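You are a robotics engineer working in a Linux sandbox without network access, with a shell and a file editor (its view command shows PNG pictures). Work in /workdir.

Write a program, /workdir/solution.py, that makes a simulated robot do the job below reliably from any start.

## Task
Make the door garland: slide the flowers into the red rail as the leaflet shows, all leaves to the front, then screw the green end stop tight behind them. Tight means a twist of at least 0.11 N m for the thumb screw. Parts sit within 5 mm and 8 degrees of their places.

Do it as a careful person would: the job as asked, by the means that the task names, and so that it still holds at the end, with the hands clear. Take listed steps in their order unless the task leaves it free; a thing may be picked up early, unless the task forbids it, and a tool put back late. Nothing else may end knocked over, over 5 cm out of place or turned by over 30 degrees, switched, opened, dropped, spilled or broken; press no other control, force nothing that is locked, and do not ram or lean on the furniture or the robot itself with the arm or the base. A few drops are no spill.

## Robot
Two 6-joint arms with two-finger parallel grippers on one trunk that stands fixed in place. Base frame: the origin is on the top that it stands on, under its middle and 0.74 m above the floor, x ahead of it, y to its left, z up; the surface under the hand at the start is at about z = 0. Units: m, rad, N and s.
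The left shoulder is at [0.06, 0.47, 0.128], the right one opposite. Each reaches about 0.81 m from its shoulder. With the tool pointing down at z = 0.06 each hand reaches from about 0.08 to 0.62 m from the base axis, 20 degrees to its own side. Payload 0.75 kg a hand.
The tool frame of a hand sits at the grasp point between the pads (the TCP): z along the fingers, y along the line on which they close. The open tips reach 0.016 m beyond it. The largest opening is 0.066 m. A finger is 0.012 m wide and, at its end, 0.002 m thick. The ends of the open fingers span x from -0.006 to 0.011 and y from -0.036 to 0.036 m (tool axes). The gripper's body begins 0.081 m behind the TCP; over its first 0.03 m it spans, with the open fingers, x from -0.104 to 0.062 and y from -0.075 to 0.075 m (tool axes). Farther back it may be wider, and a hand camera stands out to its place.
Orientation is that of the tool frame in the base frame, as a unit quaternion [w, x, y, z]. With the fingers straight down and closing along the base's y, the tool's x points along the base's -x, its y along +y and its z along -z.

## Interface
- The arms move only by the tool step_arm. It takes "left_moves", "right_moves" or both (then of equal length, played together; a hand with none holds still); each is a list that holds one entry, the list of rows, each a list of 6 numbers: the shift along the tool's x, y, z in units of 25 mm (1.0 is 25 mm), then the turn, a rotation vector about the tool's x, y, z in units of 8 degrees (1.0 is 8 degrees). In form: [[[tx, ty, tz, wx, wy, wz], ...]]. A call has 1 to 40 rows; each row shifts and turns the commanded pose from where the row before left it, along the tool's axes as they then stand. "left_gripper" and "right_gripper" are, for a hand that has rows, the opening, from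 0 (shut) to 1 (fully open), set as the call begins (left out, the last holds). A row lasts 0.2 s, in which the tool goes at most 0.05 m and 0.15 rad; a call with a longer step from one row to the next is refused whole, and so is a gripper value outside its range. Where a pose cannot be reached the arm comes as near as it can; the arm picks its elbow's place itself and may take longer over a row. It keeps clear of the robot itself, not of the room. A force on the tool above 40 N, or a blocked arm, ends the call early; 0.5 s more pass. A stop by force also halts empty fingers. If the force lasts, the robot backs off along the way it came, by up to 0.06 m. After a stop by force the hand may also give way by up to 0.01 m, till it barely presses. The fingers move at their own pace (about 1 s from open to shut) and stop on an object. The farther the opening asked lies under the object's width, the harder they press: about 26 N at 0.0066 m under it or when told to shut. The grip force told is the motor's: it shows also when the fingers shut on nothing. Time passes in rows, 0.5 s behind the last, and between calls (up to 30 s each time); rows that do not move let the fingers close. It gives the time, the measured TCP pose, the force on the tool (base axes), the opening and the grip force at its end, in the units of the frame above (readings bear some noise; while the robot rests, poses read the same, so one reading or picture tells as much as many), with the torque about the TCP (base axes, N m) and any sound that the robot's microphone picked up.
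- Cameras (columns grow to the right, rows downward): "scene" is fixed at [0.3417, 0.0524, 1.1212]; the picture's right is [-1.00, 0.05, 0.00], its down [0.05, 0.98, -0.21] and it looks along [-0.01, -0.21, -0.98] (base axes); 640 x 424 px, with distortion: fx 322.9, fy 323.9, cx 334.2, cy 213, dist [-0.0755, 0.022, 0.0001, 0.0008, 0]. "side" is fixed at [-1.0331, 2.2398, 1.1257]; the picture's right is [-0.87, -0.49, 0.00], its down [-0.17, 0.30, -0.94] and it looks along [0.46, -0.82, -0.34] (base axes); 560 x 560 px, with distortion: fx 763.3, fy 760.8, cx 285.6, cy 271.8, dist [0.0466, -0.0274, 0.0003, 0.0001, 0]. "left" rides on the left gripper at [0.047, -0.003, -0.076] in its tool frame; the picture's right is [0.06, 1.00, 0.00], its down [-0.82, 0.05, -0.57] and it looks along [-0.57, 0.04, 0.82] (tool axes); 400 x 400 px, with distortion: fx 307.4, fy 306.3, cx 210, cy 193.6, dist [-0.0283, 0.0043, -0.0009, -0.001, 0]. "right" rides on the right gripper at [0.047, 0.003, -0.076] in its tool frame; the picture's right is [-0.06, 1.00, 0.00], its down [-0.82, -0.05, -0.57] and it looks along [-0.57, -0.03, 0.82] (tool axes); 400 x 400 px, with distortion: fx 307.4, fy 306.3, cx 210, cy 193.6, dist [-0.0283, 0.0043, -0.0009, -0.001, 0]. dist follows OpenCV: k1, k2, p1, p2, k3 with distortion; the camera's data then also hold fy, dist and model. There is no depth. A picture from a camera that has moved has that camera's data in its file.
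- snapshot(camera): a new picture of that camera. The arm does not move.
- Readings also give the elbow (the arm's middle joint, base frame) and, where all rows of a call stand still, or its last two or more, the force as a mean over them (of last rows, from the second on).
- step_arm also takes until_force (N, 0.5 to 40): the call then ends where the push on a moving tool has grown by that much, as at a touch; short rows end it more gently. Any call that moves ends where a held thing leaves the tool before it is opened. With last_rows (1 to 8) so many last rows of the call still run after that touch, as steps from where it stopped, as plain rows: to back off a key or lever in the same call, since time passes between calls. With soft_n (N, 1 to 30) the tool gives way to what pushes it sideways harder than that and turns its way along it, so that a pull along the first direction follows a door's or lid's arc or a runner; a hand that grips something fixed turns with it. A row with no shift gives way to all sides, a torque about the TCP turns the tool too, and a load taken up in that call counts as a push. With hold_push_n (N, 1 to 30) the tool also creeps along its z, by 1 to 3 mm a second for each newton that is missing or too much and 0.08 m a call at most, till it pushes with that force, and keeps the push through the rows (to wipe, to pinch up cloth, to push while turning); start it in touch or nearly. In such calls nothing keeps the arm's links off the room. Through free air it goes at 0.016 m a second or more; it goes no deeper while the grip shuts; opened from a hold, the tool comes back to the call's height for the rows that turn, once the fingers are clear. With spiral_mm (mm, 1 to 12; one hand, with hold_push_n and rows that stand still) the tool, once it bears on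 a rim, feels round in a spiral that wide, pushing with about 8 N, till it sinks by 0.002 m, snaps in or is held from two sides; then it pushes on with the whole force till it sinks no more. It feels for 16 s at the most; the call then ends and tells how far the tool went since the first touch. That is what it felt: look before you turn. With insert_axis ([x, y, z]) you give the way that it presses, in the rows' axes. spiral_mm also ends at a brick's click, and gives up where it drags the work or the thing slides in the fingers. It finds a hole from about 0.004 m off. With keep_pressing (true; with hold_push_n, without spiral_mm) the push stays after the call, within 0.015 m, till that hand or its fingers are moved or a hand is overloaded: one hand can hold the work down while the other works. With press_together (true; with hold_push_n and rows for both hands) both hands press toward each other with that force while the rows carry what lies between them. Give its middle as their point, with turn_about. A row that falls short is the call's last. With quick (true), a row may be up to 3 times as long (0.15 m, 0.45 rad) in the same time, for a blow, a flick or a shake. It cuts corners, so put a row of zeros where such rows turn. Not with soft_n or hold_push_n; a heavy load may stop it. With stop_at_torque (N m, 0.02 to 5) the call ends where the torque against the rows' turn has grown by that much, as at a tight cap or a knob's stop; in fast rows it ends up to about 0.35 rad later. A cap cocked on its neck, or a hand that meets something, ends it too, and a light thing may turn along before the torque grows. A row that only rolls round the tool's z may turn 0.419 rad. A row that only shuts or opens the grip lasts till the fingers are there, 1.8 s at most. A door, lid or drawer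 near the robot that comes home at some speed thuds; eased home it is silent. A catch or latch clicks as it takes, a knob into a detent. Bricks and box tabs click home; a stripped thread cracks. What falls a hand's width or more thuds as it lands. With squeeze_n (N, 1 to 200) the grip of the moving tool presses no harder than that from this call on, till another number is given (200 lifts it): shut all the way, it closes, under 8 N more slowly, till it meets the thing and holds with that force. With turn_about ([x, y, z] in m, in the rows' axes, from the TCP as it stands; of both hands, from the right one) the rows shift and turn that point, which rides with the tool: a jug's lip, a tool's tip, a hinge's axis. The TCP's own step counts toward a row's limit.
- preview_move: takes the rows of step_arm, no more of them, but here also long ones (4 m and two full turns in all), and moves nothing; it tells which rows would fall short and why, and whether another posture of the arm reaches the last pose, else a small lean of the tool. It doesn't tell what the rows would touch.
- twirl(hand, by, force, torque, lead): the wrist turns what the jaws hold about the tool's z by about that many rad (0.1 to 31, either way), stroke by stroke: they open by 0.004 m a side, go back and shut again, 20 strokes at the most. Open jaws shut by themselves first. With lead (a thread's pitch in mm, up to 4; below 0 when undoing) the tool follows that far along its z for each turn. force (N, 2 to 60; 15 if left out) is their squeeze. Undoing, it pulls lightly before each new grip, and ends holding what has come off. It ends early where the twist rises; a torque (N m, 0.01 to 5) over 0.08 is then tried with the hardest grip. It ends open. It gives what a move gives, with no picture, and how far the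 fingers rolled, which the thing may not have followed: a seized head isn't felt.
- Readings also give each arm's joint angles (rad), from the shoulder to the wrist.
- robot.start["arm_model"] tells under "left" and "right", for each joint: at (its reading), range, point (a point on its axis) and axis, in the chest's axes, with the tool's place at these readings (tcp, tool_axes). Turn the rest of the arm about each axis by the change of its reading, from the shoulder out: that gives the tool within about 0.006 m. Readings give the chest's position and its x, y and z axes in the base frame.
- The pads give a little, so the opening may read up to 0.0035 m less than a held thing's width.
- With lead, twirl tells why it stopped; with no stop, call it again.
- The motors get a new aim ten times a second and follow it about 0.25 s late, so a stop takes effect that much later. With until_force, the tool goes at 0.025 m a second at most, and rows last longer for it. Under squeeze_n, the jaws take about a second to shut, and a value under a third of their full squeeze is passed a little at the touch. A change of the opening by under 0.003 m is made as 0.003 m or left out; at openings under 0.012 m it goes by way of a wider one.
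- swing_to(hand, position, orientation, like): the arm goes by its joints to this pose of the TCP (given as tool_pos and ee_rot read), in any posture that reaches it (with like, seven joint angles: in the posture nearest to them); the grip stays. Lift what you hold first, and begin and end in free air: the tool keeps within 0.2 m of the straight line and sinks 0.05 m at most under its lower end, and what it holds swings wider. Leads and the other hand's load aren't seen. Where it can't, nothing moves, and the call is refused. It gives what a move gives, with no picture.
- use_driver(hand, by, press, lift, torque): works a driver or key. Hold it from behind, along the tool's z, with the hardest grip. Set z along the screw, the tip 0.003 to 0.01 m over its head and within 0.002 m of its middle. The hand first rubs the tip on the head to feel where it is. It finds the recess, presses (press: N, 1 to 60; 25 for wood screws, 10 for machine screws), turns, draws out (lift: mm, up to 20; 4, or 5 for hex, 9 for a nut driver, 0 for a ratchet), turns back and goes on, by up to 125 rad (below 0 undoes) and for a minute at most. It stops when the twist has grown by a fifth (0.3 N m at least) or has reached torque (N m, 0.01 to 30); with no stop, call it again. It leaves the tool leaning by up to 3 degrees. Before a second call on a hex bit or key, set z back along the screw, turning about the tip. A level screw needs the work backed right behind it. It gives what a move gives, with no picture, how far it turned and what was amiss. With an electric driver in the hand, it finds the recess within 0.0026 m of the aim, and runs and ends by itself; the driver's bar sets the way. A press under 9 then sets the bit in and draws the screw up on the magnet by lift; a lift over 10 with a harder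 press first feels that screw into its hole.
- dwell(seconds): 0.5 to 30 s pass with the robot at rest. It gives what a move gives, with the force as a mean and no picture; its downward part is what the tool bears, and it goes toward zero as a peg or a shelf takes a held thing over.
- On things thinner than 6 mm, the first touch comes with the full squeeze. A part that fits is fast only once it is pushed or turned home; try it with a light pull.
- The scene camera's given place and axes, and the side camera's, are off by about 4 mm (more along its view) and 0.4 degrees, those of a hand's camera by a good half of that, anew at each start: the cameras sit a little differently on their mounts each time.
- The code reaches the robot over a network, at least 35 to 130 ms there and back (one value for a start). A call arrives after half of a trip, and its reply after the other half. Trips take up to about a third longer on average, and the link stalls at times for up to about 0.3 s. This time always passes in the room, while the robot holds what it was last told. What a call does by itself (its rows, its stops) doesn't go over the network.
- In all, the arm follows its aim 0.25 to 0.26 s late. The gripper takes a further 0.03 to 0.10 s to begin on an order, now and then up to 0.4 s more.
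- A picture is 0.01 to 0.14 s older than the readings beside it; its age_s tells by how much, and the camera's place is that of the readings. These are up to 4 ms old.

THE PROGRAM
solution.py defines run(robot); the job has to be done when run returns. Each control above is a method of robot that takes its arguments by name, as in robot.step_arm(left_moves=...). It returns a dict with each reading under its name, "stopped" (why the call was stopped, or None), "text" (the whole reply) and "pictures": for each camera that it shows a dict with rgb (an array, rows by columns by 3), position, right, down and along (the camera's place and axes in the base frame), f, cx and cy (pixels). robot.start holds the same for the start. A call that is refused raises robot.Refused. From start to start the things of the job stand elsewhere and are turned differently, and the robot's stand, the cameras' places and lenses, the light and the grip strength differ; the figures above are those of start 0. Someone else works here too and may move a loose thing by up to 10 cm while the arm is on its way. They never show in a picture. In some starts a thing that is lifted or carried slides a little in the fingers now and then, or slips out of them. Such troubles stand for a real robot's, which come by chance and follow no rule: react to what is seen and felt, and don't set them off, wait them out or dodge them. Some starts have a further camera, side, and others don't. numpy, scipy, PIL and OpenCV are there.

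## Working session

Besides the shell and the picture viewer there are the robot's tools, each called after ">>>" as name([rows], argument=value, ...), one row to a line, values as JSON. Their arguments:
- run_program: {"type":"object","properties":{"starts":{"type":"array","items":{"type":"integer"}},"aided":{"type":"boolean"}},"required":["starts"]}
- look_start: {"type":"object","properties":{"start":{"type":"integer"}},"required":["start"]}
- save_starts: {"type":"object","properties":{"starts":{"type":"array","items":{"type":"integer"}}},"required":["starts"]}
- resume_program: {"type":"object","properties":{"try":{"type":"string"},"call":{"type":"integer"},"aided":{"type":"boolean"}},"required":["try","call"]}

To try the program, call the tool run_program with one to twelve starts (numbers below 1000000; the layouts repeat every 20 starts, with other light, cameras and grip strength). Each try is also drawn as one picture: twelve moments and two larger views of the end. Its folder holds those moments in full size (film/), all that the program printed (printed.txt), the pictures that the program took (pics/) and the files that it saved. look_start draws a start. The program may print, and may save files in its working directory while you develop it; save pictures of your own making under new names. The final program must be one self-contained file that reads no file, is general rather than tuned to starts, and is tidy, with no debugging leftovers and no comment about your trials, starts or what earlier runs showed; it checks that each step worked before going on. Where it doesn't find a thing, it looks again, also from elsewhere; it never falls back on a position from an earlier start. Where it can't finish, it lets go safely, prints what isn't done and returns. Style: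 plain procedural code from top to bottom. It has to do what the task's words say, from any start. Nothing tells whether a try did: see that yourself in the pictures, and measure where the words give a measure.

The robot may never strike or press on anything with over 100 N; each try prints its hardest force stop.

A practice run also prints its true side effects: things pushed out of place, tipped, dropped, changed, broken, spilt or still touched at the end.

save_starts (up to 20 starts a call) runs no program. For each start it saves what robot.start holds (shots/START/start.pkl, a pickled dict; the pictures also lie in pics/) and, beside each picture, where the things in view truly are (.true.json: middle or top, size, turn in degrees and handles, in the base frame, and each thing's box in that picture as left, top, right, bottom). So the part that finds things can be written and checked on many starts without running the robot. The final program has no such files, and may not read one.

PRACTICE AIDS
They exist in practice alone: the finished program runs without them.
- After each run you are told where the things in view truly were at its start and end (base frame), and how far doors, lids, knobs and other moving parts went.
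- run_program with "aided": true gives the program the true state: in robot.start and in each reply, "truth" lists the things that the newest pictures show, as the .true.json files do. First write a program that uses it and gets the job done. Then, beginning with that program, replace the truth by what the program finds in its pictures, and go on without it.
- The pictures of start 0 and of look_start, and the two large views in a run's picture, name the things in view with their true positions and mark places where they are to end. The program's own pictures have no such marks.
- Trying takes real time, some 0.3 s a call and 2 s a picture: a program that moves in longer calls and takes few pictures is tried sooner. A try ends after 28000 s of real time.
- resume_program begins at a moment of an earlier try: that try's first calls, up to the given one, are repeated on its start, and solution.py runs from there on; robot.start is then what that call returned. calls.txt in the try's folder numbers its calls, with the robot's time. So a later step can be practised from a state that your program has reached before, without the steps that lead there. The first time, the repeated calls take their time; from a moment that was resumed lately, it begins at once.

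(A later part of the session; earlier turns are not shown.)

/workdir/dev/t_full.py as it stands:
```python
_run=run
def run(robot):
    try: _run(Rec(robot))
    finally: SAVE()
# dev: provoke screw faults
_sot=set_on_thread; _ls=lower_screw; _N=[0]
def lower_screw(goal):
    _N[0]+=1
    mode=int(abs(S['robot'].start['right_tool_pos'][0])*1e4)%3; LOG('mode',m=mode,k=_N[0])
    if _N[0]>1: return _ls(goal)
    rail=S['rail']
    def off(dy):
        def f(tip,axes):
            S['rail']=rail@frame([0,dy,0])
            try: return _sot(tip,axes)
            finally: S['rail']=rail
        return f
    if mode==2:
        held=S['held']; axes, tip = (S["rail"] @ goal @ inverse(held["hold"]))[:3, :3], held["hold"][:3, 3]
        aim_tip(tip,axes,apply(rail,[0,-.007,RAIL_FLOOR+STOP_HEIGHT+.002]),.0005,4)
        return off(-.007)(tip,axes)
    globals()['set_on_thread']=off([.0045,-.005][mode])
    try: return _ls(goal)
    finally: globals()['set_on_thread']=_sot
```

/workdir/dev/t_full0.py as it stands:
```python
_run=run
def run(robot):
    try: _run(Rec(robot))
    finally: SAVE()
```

>>> run_program(starts=[88,89,90,91,92,93], aided=true)

```text
start 88: the program ran to its end; ended at 1270 s after 756 calls; force stops 0; side effects: none; picture: runs/027_start88/film.png
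truly, at the start (base frame, m): marigold slider middle [0.185, -0.198, 0.017], turned 178.0 degrees; jasmine slider middle [0.432, 0.265, 0.028], turned -32.0 degrees; marigold slider middle [0.422, 0.042, 0.029], turned -90.0 degrees; jasmine slider middle [0.255, -0.203, 0.028], turned -1.0 degrees; rose slider middle [0.422, 0.182, 0.029], turned -90.0 degrees; jasmine slider middle [0.235, -0.103, 0.028], turned -178.0 degrees; marigold slider middle [0.391, -0.307, 0.029], turned 165.0 degrees; jasmine slider middle [0.545, 0.273, 0.016], turned 151.0 degrees; marigold slider middle [0.445, -0.155, 0.029], turned 168.0 degrees; end stop middle [0.263, -0.298, 0.02], turned -82.0 degrees; thumb screw middle [0.333, -0.308, 0.04], turned 90.0 degrees; garland rail middle [0.324, 0.012, 0.019], turned -90.0 degrees; door garland board middle [0.353, -0.028, 0.017], turned -90.0 degrees; door garland leaflet middle [0.623, 0.0, 0.133], turned -90.0 degrees
truly, at the end (base frame, m): marigold slider middle [0.286, 0.182, 0.035], turned -90.0 degrees; jasmine slider middle [0.318, -0.006, 0.034], turned 90.0 degrees; marigold slider middle [0.285, -0.044, 0.035], turned -90.0 degrees; jasmine slider middle [0.318, 0.145, 0.034], turned 90.0 degrees; rose slider middle [0.285, 0.032, 0.035], turned -90.0 degrees; jasmine slider middle [0.318, 0.069, 0.034], turned 90.0 degrees; marigold slider middle [0.285, 0.107, 0.035], turned -90.0 degrees; jasmine slider middle [0.318, -0.082, 0.034], turned -89.0 degrees; marigold slider middle [0.285, -0.12, 0.035], turned -89.0 degrees; end stop middle [0.318, -0.162, 0.025], turned -89.0 degrees; thumb screw middle [0.318, -0.162, 0.039], turned 61.0 degrees; silk kerchief middle [0.362, 0.459, 0.026], its own corners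 [[0.254, 0.44, 0.064], [0.275, 0.555, 0.0], [0.502, 0.421, 0.001], [0.413, 0.335, 0.036]], 27% lying open; garland rail middle [0.324, 0.012, 0.019], turned -90.0 degrees; door garland board middle [0.353, -0.027, 0.017], turned -90.0 degrees
The garland is made and its screw is tight.

start 89: the program ran to its end; ended at 1273 s after 764 calls; force stops 0; side effects: none; picture: runs/027_start89/film.png
truly, at the start (base frame, m): marigold slider middle [0.432, -0.167, 0.029], turned 86.0 degrees; jasmine slider middle [0.421, 0.124, 0.028], turned 127.0 degrees; marigold slider middle [0.253, 0.034, 0.029], turned 169.0 degrees; jasmine slider middle [0.262, -0.135, 0.028], turned -23.0 degrees; rose slider middle [0.51, 0.247, 0.018], turned -71.0 degrees; jasmine slider middle [0.395, 0.036, 0.028], turned 150.0 degrees; marigold slider middle [0.37, -0.354, 0.019], turned -167.0 degrees; jasmine slider middle [0.362, 0.269, 0.028], turned -55.0 degrees; marigold slider middle [0.395, -0.055, 0.029], turned 174.0 degrees; end stop middle [0.243, -0.287, 0.02], turned -51.0 degrees; thumb screw middle [0.333, -0.27, 0.025], turned 8.0 degrees; garland rail middle [0.324, 0.012, 0.019], turned -90.0 degrees; door garland board middle [0.353, -0.028, 0.017], turned -90.0 degrees; door garland leaflet middle [0.608, -0.031, 0.133], turned -90.0 degrees; silk kerchief middle [0.362, 0.459, 0.026], its own corners [[0.254, 0.44, 0.064], [0.275, 0.555, 0.0], [0.502, 0.421, 0.001], [0.413, 0.335, 0.036]], 27% lying open
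truly, at the end (base frame, m): marigold slider middle [0.286, 0.183, 0.035], turned -90.0 degrees; jasmine slider middle [0.319, -0.005, 0.034], turned 90.0 degrees; marigold slider middle [0.286, -0.042, 0.035], turned -90.0 degrees; jasmine slider middle [0.318, 0.146, 0.034], turned 90.0 degrees; rose slider middle [0.286, 0.033, 0.035], turned -90.0 degrees; jasmine slider middle [0.319, 0.071, 0.034], turned 90.0 degrees; marigold slider middle [0.286, 0.108, 0.035], turned -90.0 degrees; jasmine slider middle [0.318, -0.08, 0.034], turned 90.0 degrees; marigold slider middle [0.286, -0.117, 0.035], turned -90.0 degrees; end stop middle [0.319, -0.162, 0.025], turned -89.0 degrees; thumb screw middle [0.319, -0.161, 0.039], turned 116.0 degrees; silk kerchief middle [0.362, 0.459, 0.026], its own corners [[0.254, 0.44, 0.064], [0.275, 0.555, 0.0], [0.502, 0.421, 0.001], [0.413, 0.335, 0.036]], 27% lying open; red tape gun middle [0.361, 0.663, 0.029], turned 2.0 degrees; garland rail middle [0.325, 0.013, 0.019], turned -90.0 degrees; door garland board middle [0.353, -0.027, 0.017], turned -90.0 degrees
The garland is made and its screw is tight.

start 90: the program ran to its end; ended at 1256 s after 725 calls; force stops 0; side effects: none; picture: runs/027_start90/film.png
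truly, at the start (base frame, m): marigold slider middle [0.199, -0.205, 0.017], turned -8.0 degrees; jasmine slider middle [0.462, 0.259, 0.028], turned -99.0 degrees; marigold slider middle [0.422, 0.042, 0.029], turned -90.0 degrees; jasmine slider middle [0.461, -0.38, 0.016], turned -149.0 degrees; rose slider middle [0.435, 0.163, 0.029], turned -167.0 degrees; jasmine slider middle [0.431, -0.13, 0.028], turned -120.0 degrees; marigold slider middle [0.327, -0.431, 0.017], turned 28.0 degrees; jasmine slider middle [0.523, 0.259, 0.016], turned 97.0 degrees; marigold slider middle [0.245, -0.06, 0.029], turned -35.0 degrees; end stop middle [0.285, -0.286, 0.02], turned -55.0 degrees; thumb screw middle [0.333, -0.308, 0.04], turned 90.0 degrees; garland rail middle [0.324, 0.012, 0.019], turned -90.0 degrees; door garland board middle [0.353, -0.028, 0.017], turned -90.0 degrees; door garland leaflet middle [0.629, 0.001, 0.133], turned -91.0 degrees
truly, at the end (base frame, m): marigold slider middle [0.286, -0.118, 0.035], turned -89.0 degrees; jasmine slider middle [0.319, -0.005, 0.034], turned -90.0 degrees; marigold slider middle [0.286, -0.043, 0.035], turned -89.0 degrees; jasmine slider middle [0.319, 0.146, 0.034], turned 90.0 degrees; rose slider middle [0.286, 0.033, 0.035], turned -90.0 degrees; jasmine slider middle [0.319, 0.071, 0.034], turned 90.0 degrees; marigold slider middle [0.286, 0.108, 0.035], turned -90.0 degrees; jasmine slider middle [0.319, -0.08, 0.034], turned -89.0 degrees; marigold slider middle [0.287, 0.183, 0.035], turned -90.0 degrees; end stop middle [0.319, -0.16, 0.025], turned -90.0 degrees; thumb screw middle [0.319, -0.161, 0.039], turned 74.0 degrees; silk kerchief middle [0.362, 0.459, 0.026], its own corners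 [[0.254, 0.44, 0.064], [0.275, 0.555, 0.0], [0.502, 0.421, 0.001], [0.413, 0.335, 0.036]], 27% lying open; red tape gun middle [0.361, 0.663, 0.029], turned 2.0 degrees; garland rail middle [0.325, 0.013, 0.019], turned -90.0 degrees; door garland board middle [0.354, -0.027, 0.017], turned -90.0 degrees
Looking again, since a thing is no longer where it was
The garland is made and its screw is tight.

start 91: the program ran to its end; ended at 1374 s after 777 calls; force stops 0; side effects: none; picture: runs/027_start91/film.png
truly, at the start (base frame, m): marigold slider middle [0.53, -0.383, 0.017], turned -16.0 degrees; jasmine slider middle [0.424, 0.254, 0.028], turned -16.0 degrees; marigold slider middle [0.535, 0.258, 0.017], turned 118.0 degrees; jasmine slider middle [0.226, -0.127, 0.028], turned 38.0 degrees; rose slider middle [0.422, 0.182, 0.029], turned -90.0 degrees; jasmine slider middle [0.407, 0.034, 0.028], turned -15.0 degrees; marigold slider middle [0.181, -0.287, 0.017], turned -18.0 degrees; jasmine slider middle [0.378, 0.124, 0.028], turned -76.0 degrees; marigold slider middle [0.422, -0.098, 0.029], turned -90.0 degrees; end stop middle [0.245, -0.282, 0.02], turned 85.0 degrees; thumb screw middle [0.351, -0.29, 0.025], turned -78.0 degrees; garland rail middle [0.324, 0.012, 0.019], turned -90.0 degrees; door garland board middle [0.353, -0.028, 0.017], turned -90.0 degrees; door garland leaflet middle [0.62, -0.05, 0.133], turned -90.0 degrees
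truly, at the end (base frame, m): marigold slider middle [0.286, -0.117, 0.035], turned -90.0 degrees; jasmine slider middle [0.318, -0.079, 0.034], turned 90.0 degrees; marigold slider middle [0.286, -0.042, 0.035], turned -90.0 degrees; jasmine slider middle [0.318, 0.146, 0.034], turned -90.0 degrees; rose slider middle [0.286, 0.033, 0.035], turned -90.0 degrees; jasmine slider middle [0.318, 0.071, 0.034], turned 90.0 degrees; marigold slider middle [0.286, 0.108, 0.035], turned -90.0 degrees; jasmine slider middle [0.318, -0.004, 0.034], turned -90.0 degrees; marigold slider middle [0.285, 0.184, 0.035], turned -90.0 degrees; end stop middle [0.319, -0.16, 0.025], turned 90.0 degrees; thumb screw middle [0.319, -0.16, 0.039], turned 115.0 degrees; silk kerchief middle [0.362, 0.459, 0.026], its own corners [[0.254, 0.44, 0.064], [0.275, 0.555, 0.0], [0.502, 0.421, 0.001], [0.413, 0.335, 0.036]], 27% lying open; red tape gun middle [0.361, 0.663, 0.029], turned 2.0 degrees; garland rail middle [0.325, 0.014, 0.019], turned -90.0 degrees; door garland board middle [0.354, -0.027, 0.017], turned -90.0 degrees
Looking again, since a thing is no longer where it was
The garland is made and its screw is tight.

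start 92: the program ran to its end; ended at 1314 s after 723 calls; force stops 0; side effects: none; picture: runs/027_start92/film.png
truly, at the start (base frame, m): marigold slider middle [0.231, -0.057, 0.029], turned -72.0 degrees; jasmine slider middle [0.367, 0.264, 0.028], turned 143.0 degrees; marigold slider middle [0.422, 0.042, 0.029], turned -90.0 degrees; jasmine slider middle [0.176, -0.292, 0.016], turned 178.0 degrees; rose slider middle [0.418, 0.163, 0.029], turned 75.0 degrees; jasmine slider middle [0.442, -0.013, 0.028], turned 123.0 degrees; marigold slider middle [0.475, -0.419, 0.017], turned 35.0 degrees; jasmine slider middle [0.547, 0.273, 0.016], turned 8.0 degrees; marigold slider middle [0.431, -0.114, 0.029], turned 87.0 degrees; end stop middle [0.263, -0.298, 0.02], turned -82.0 degrees; thumb screw middle [0.322, -0.328, 0.025], turned -19.0 degrees; garland rail middle [0.324, 0.012, 0.019], turned -90.0 degrees; door garland board middle [0.353, -0.028, 0.017], turned -90.0 degrees; door garland leaflet middle [0.627, -0.053, 0.133], turned -90.0 degrees
truly, at the end (base frame, m): marigold slider middle [0.286, 0.183, 0.035], turned -91.0 degrees; jasmine slider middle [0.319, -0.006, 0.034], turned 90.0 degrees; marigold slider middle [0.286, -0.043, 0.035], turned -90.0 degrees; jasmine slider middle [0.318, 0.145, 0.034], turned -90.0 degrees; rose slider middle [0.286, 0.032, 0.035], turned -90.0 degrees; jasmine slider middle [0.318, 0.07, 0.034], turned 90.0 degrees; marigold slider middle [0.286, 0.107, 0.035], turned -90.0 degrees; jasmine slider middle [0.319, -0.081, 0.034], turned 90.0 degrees; marigold slider middle [0.287, -0.119, 0.035], turned -90.0 degrees; end stop middle [0.319, -0.161, 0.025], turned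 -90.0 degrees; thumb screw middle [0.319, -0.161, 0.039], turned 98.0 degrees; silk kerchief middle [0.363, 0.459, 0.026], its own corners [[0.255, 0.44, 0.064], [0.275, 0.555, 0.0], [0.503, 0.421, 0.001], [0.413, 0.335, 0.036]], 27% lying open; red tape gun middle [0.362, 0.663, 0.029], turned 2.0 degrees; garland rail middle [0.325, 0.013, 0.019], turned -90.0 degrees; door garland board middle [0.353, -0.027, 0.017], turned -90.0 degrees
The garland is made and its screw is tight.

start 93: the program ran to its end; ended at 1329 s after 779 calls; force stops 0; side effects: none; picture: runs/027_start93/film.png
truly, at the start (base frame, m): marigold slider middle [0.422, -0.168, 0.029], turned -90.0 degrees; jasmine slider middle [0.391, 0.27, 0.028], turned -164.0 degrees; marigold slider middle [0.415, -0.086, 0.029], turned 104.0 degrees; jasmine slider middle [0.376, -0.255, 0.028], turned -146.0 degrees; rose slider middle [0.422, 0.182, 0.029], turned -90.0 degrees; jasmine slider middle [0.243, -0.205, 0.028], turned 131.0 degrees; marigold slider middle [0.434, -0.392, 0.017], turned -88.0 degrees; jasmine slider middle [0.458, 0.035, 0.028], turned 73.0 degrees; marigold slider middle [0.541, -0.311, 0.017], turned 16.0 degrees; end stop middle [0.252, -0.306, 0.02], turned -115.0 degrees; thumb screw middle [0.333, -0.308, 0.04], turned 90.0 degrees; garland rail middle [0.324, 0.012, 0.019], turned -90.0 degrees; door garland board middle [0.353, -0.028, 0.017], turned -90.0 degrees; door garland leaflet middle [0.613, -0.029, 0.133], turned -92.0 degrees
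truly, at the end (base frame, m): marigold slider middle [0.287, 0.183, 0.035], turned -90.0 degrees; jasmine slider middle [0.318, -0.081, 0.034], turned 90.0 degrees; marigold slider middle [0.285, -0.043, 0.035], turned -92.0 degrees; jasmine slider middle [0.318, 0.07, 0.034], turned -90.0 degrees; rose slider middle [0.285, 0.032, 0.035], turned -90.0 degrees; jasmine slider middle [0.319, 0.145, 0.034], turned 90.0 degrees; marigold slider middle [0.286, 0.107, 0.035], turned -90.0 degrees; jasmine slider middle [0.318, -0.006, 0.034], turned -90.0 degrees; marigold slider middle [0.285, -0.119, 0.035], turned -91.0 degrees; end stop middle [0.318, -0.162, 0.025], turned 90.0 degrees; thumb screw middle [0.318, -0.162, 0.039], turned 72.0 degrees; silk kerchief middle [0.362, 0.459, 0.026], its own corners [[0.254, 0.44, 0.064], [0.275, 0.555, 0.0], [0.502, 0.421, 0.001], [0.413, 0.335, 0.036]], 27% lying open; garland rail middle [0.325, 0.012, 0.019], turned -90.0 degrees; red tape gun middle [0.361, 0.663, 0.029], turned 2.0 degrees; door garland board middle [0.353, -0.027, 0.017], turned -90.0 degrees
Looking again, since a thing is no longer where it was
The garland is made and its screw is tight.
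```

```bash
cd /workdir && cat dev/build.sh && cp dev/t_full0.py dev/t_full.py; dev/build.sh final; awk 'length>120' solution.py; grep -n "LOG\|truth\|trial\|debug" solution.py; wc solution.py; python dev/sm.py 027 | tail -60
```

```text
#!/bin/bash
# build.sh dev | final
cd /workdir
if [ "$1" = dev ]; then cat src/*.py dev/rec.py dev/t_full.py > solution.py; else cat src/*.py | grep -v '^ *LOG(' > solution.py; fi
python -c "exec(open('solution.py').read())" && wc -l solution.py
2035 solution.py
733:                trial = laid(nudged(pose, CHANCE.normal(size=6) * spread * 0.8 ** number, pivot))
734:                trial_gain = overlap(views, parts, trial)[0]
735:                if trial_gain > gain:
736:                    gain, pose = trial_gain, trial
 2035 12477 95619 solution.py
027_start88 756 31:rW> 53:rW> 78:rO 127:RAIL0.41[0,0,0] 128:rW 175:rY 220:rW 269:lR> 295:rR 336:lW> 360:rW 407:rYb25 458:lWb15> 486:rWb-10 543:rO 581:RAIL0.36[1,0,0] 582:rG 613:rSb-30 628:mode m=1 k=1 stop0.83y1 633:touch[-1.1,0.3,-2.6] 640:thread off=[0.408, 0.488, 0.28] gave=0.232 647:row y=43.188 754:row y=43.101
027_start89 764 31:rY> 57:rW> 76:rO 126:RAIL0.37[0,0,0] 127:rW 169:rY 221:rWb20 269:lRb10> 294:rR 347:lW> 372:rW 416:rY 463:lW> 487:rW 532:rO 554:rOt7 589:RAIL0.31[0,0,0] 590:rG 616:rSt92b-55 629:RAIL0.00[0,0,0] 634:RAIL0.00[0,0,0] 634:mode m=0 k=1 stop0.78y-1 644:touch[-0.3,0.4,-4.5] 653:thread off=[0.345, -2.031, 0.675] gave=0.298 657:RAIL0.36[0,0,0] 660:row y=43.89 762:row y=43.871
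027_start90 725 31:rO 76:rW 123:rY 170:rW 217:lR> 238:rR 284:lW> 303:rW 306:!!a thing is no longer where it was 337:rWb-5 380:rYb25 428:lWb10> 447:rW 496:rO 528:RAIL0.34[0,0,0] 529:rG 552:rSb-30 568:mode m=1 k=1 stop0.80y-1 578:touch[-0.1,-0.1,-4.6] 581:thread off=[1.27, 0.572, 0.145] gave=0.167 586:rSb-30 601:mode m=1 k=2 stop0.78y-5 606:touch[0.0,-0.1,-6.7] 613:load0.83[-3,0,2,0,8,0] 613:thread off=[-0.002, 0.267, 0.225] gave=2.136 621:row y=43.607 723:row y=43.533
027_start91 777 31:rW> 51:rO 100:rW 147:rY 196:rWb25 198:!!a thing is no longer where it was 229:rWb-5 275:lR> 300:rR 350:RAIL0.46[0,0,0] 351:rWb-30> 377:rW 424:lYb5> 446:rY 489:lW> 516:rW 569:rO 605:RAIL0.33[0,0,0] 606:rG 633:rSt89b-55 647:RAIL0.00[0,0,0] 650:RAIL0.00[0,0,0] 650:mode m=1 k=1 stop0.83y-1 660:touch[-0.3,-2.0,-7.9] 669:thread off=[0.904, 1.051, 0.65] gave=0.535 673:RAIL0.33[0,0,0] 676:row y=43.958 775:row y=43.829
027_start92 723 31:rO 76:RAIL0.39[0,0,0] 77:rW 117:rY 163:rWb-15 209:lR> 235:rR 273:lW> 293:rW 340:rYb25 384:lWt177b-140> 398:load0.59[0,0,0,0,0,0] 408:rWt92b-65> 422:load0.67[-3,0,8,-1,2,0] 437:rW 475:rO 489:load0.99[-1,0,4,0,-1,-3] 507:RAIL0.35[0,0,0] 508:rG 533:rSt90b-45 549:RAIL0.00[0,0,0] 554:mode m=0 k=1 stop0.82y-3 564:touch[-0.2,0.2,-4.6] 573:thread off=[0.846, 1.526, 0.963] gave=0.18 577:RAIL0.00[0,0,0] 578:rSb-30 595:mode m=0 k=2 stop0.89y6 605:touch[-2.2,-2.5,-5.9] 614:thread off=[0.373, -0.32, 0.042] gave=3.182 627:row y=42.697 721:row y=42.871
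027_start93 779 31:rW> 52:rO 101:RAIL0.44[0,0,0] 102:rW 152:rY 196:rW 244:lR> 272:rR 326:rWb25 372:rY 404:RAIL0.48[0,0,0] 414:lW> 438:rW 441:!!a thing is no longer where it was 472:rWb-10 519:rOb25 552:RAIL0.28[0,0,0] 553:rG 579:rSb-30 596:mode m=1 k=1 stop0.91y-1 606:touch[0.5,1.6,-5.8] 615:thread off=[0.074, -0.795, 0.593] gave=3.863 620:rSb-30 630:rSb-30 643:RAIL0.00[0,0,0] 646:mode m=1 k=2 stop0.87y-5 656:touch[0.9,-0.4,-5.0] 663:thread off=[0.499, 3.079, -0.102] gave=3.011 666:thread off=[0.39, -1.036, -0.193] gave=2.642 670:RAIL0.38[0,0,0] 673:row y=42.695 777:row y=42.822
```

```bash
cd /workdir; ls; ls bak
```

```text
bak
dev
pics
runs
shots
solution.py
src
start0
v
013
016
017
018
019
022
026
```

```bash
cd /workdir && sed -i 's/\btrial_gain\b/moved_gain/g; s/\btrial\b/moved/g' src/30_fit.py && grep -n "moved" src/30_fit.py; sed -n 715,745p solution.py
```

```text
238:                moved = laid(nudged(pose, CHANCE.normal(size=6) * spread * 0.8 ** number, pivot))
239:                moved_gain = overlap(views, parts, moved)[0]
240:                if moved_gain > gain:
241:                    gain, pose = moved_gain, moved
        chances = view["paints"][(slice(None),) + window][(paints[shown], *np.nonzero(shown))]
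        right, wrong = chances.sum(), ((1 - chances) * (0.2 + 0.8 * view["plain"][window][shown])).sum()
        gain += (right - wrong) * (scale * step) ** 2
        area += (right + wrong) * (scale * step) ** 2
    return gain, area


def search(views, parts, groups, spread, pivot, rounds, laid):
    """Starts from the best poses of each group and tries others near them, in ever smaller steps.
    laid brings a pose to rest on the ground."""
    def ranked(entries):
        return sorted(entries, key=lambda entry: -entry[0])

    best = [entry for group in groups
            for entry in ranked((overlap(views, parts, pose)[0], pose) for pose in group)[:1 + 3 // len(groups)]]
    for number in range(rounds):
        for place, (gain, pose) in enumerate(best):
            for _ in range(12):
                trial = laid(nudged(pose, CHANCE.normal(size=6) * spread * 0.8 ** number, pivot))
                trial_gain = overlap(views, parts, trial)[0]
                if trial_gain > gain:
                    gain, pose = trial_gain, trial
            best[place] = gain, pose
        best = ranked(best)[:max(1, int(0.75 * len(best)))]
    return best[0][1]


# ---------------------------------------------------------------- looking, and learning the arms' errors

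# Expected size of each arm's errors: joints, base shift and turn, camera shift and turn, give under its own weight.
ERROR_SPREAD = np.array([.015, .012, .012, .03, .035, .04, .011, .011, .002, .003, .005, .008,
```

```bash
cd /workdir && dev/build.sh final && awk 'length>120' solution.py; cp solution.py bak/026/solution_final.py; cp src/* bak/026/ 2>/dev/null; ls bak/026
```

```text
2035 solution.py
00_head.py
10_arm.py
20_paint.py
25_models.py
30_fit.py
40_look.py
45_room.py
50_find.py
60_plan.py
70_handle.py
80_job.py
solution_final.py
```

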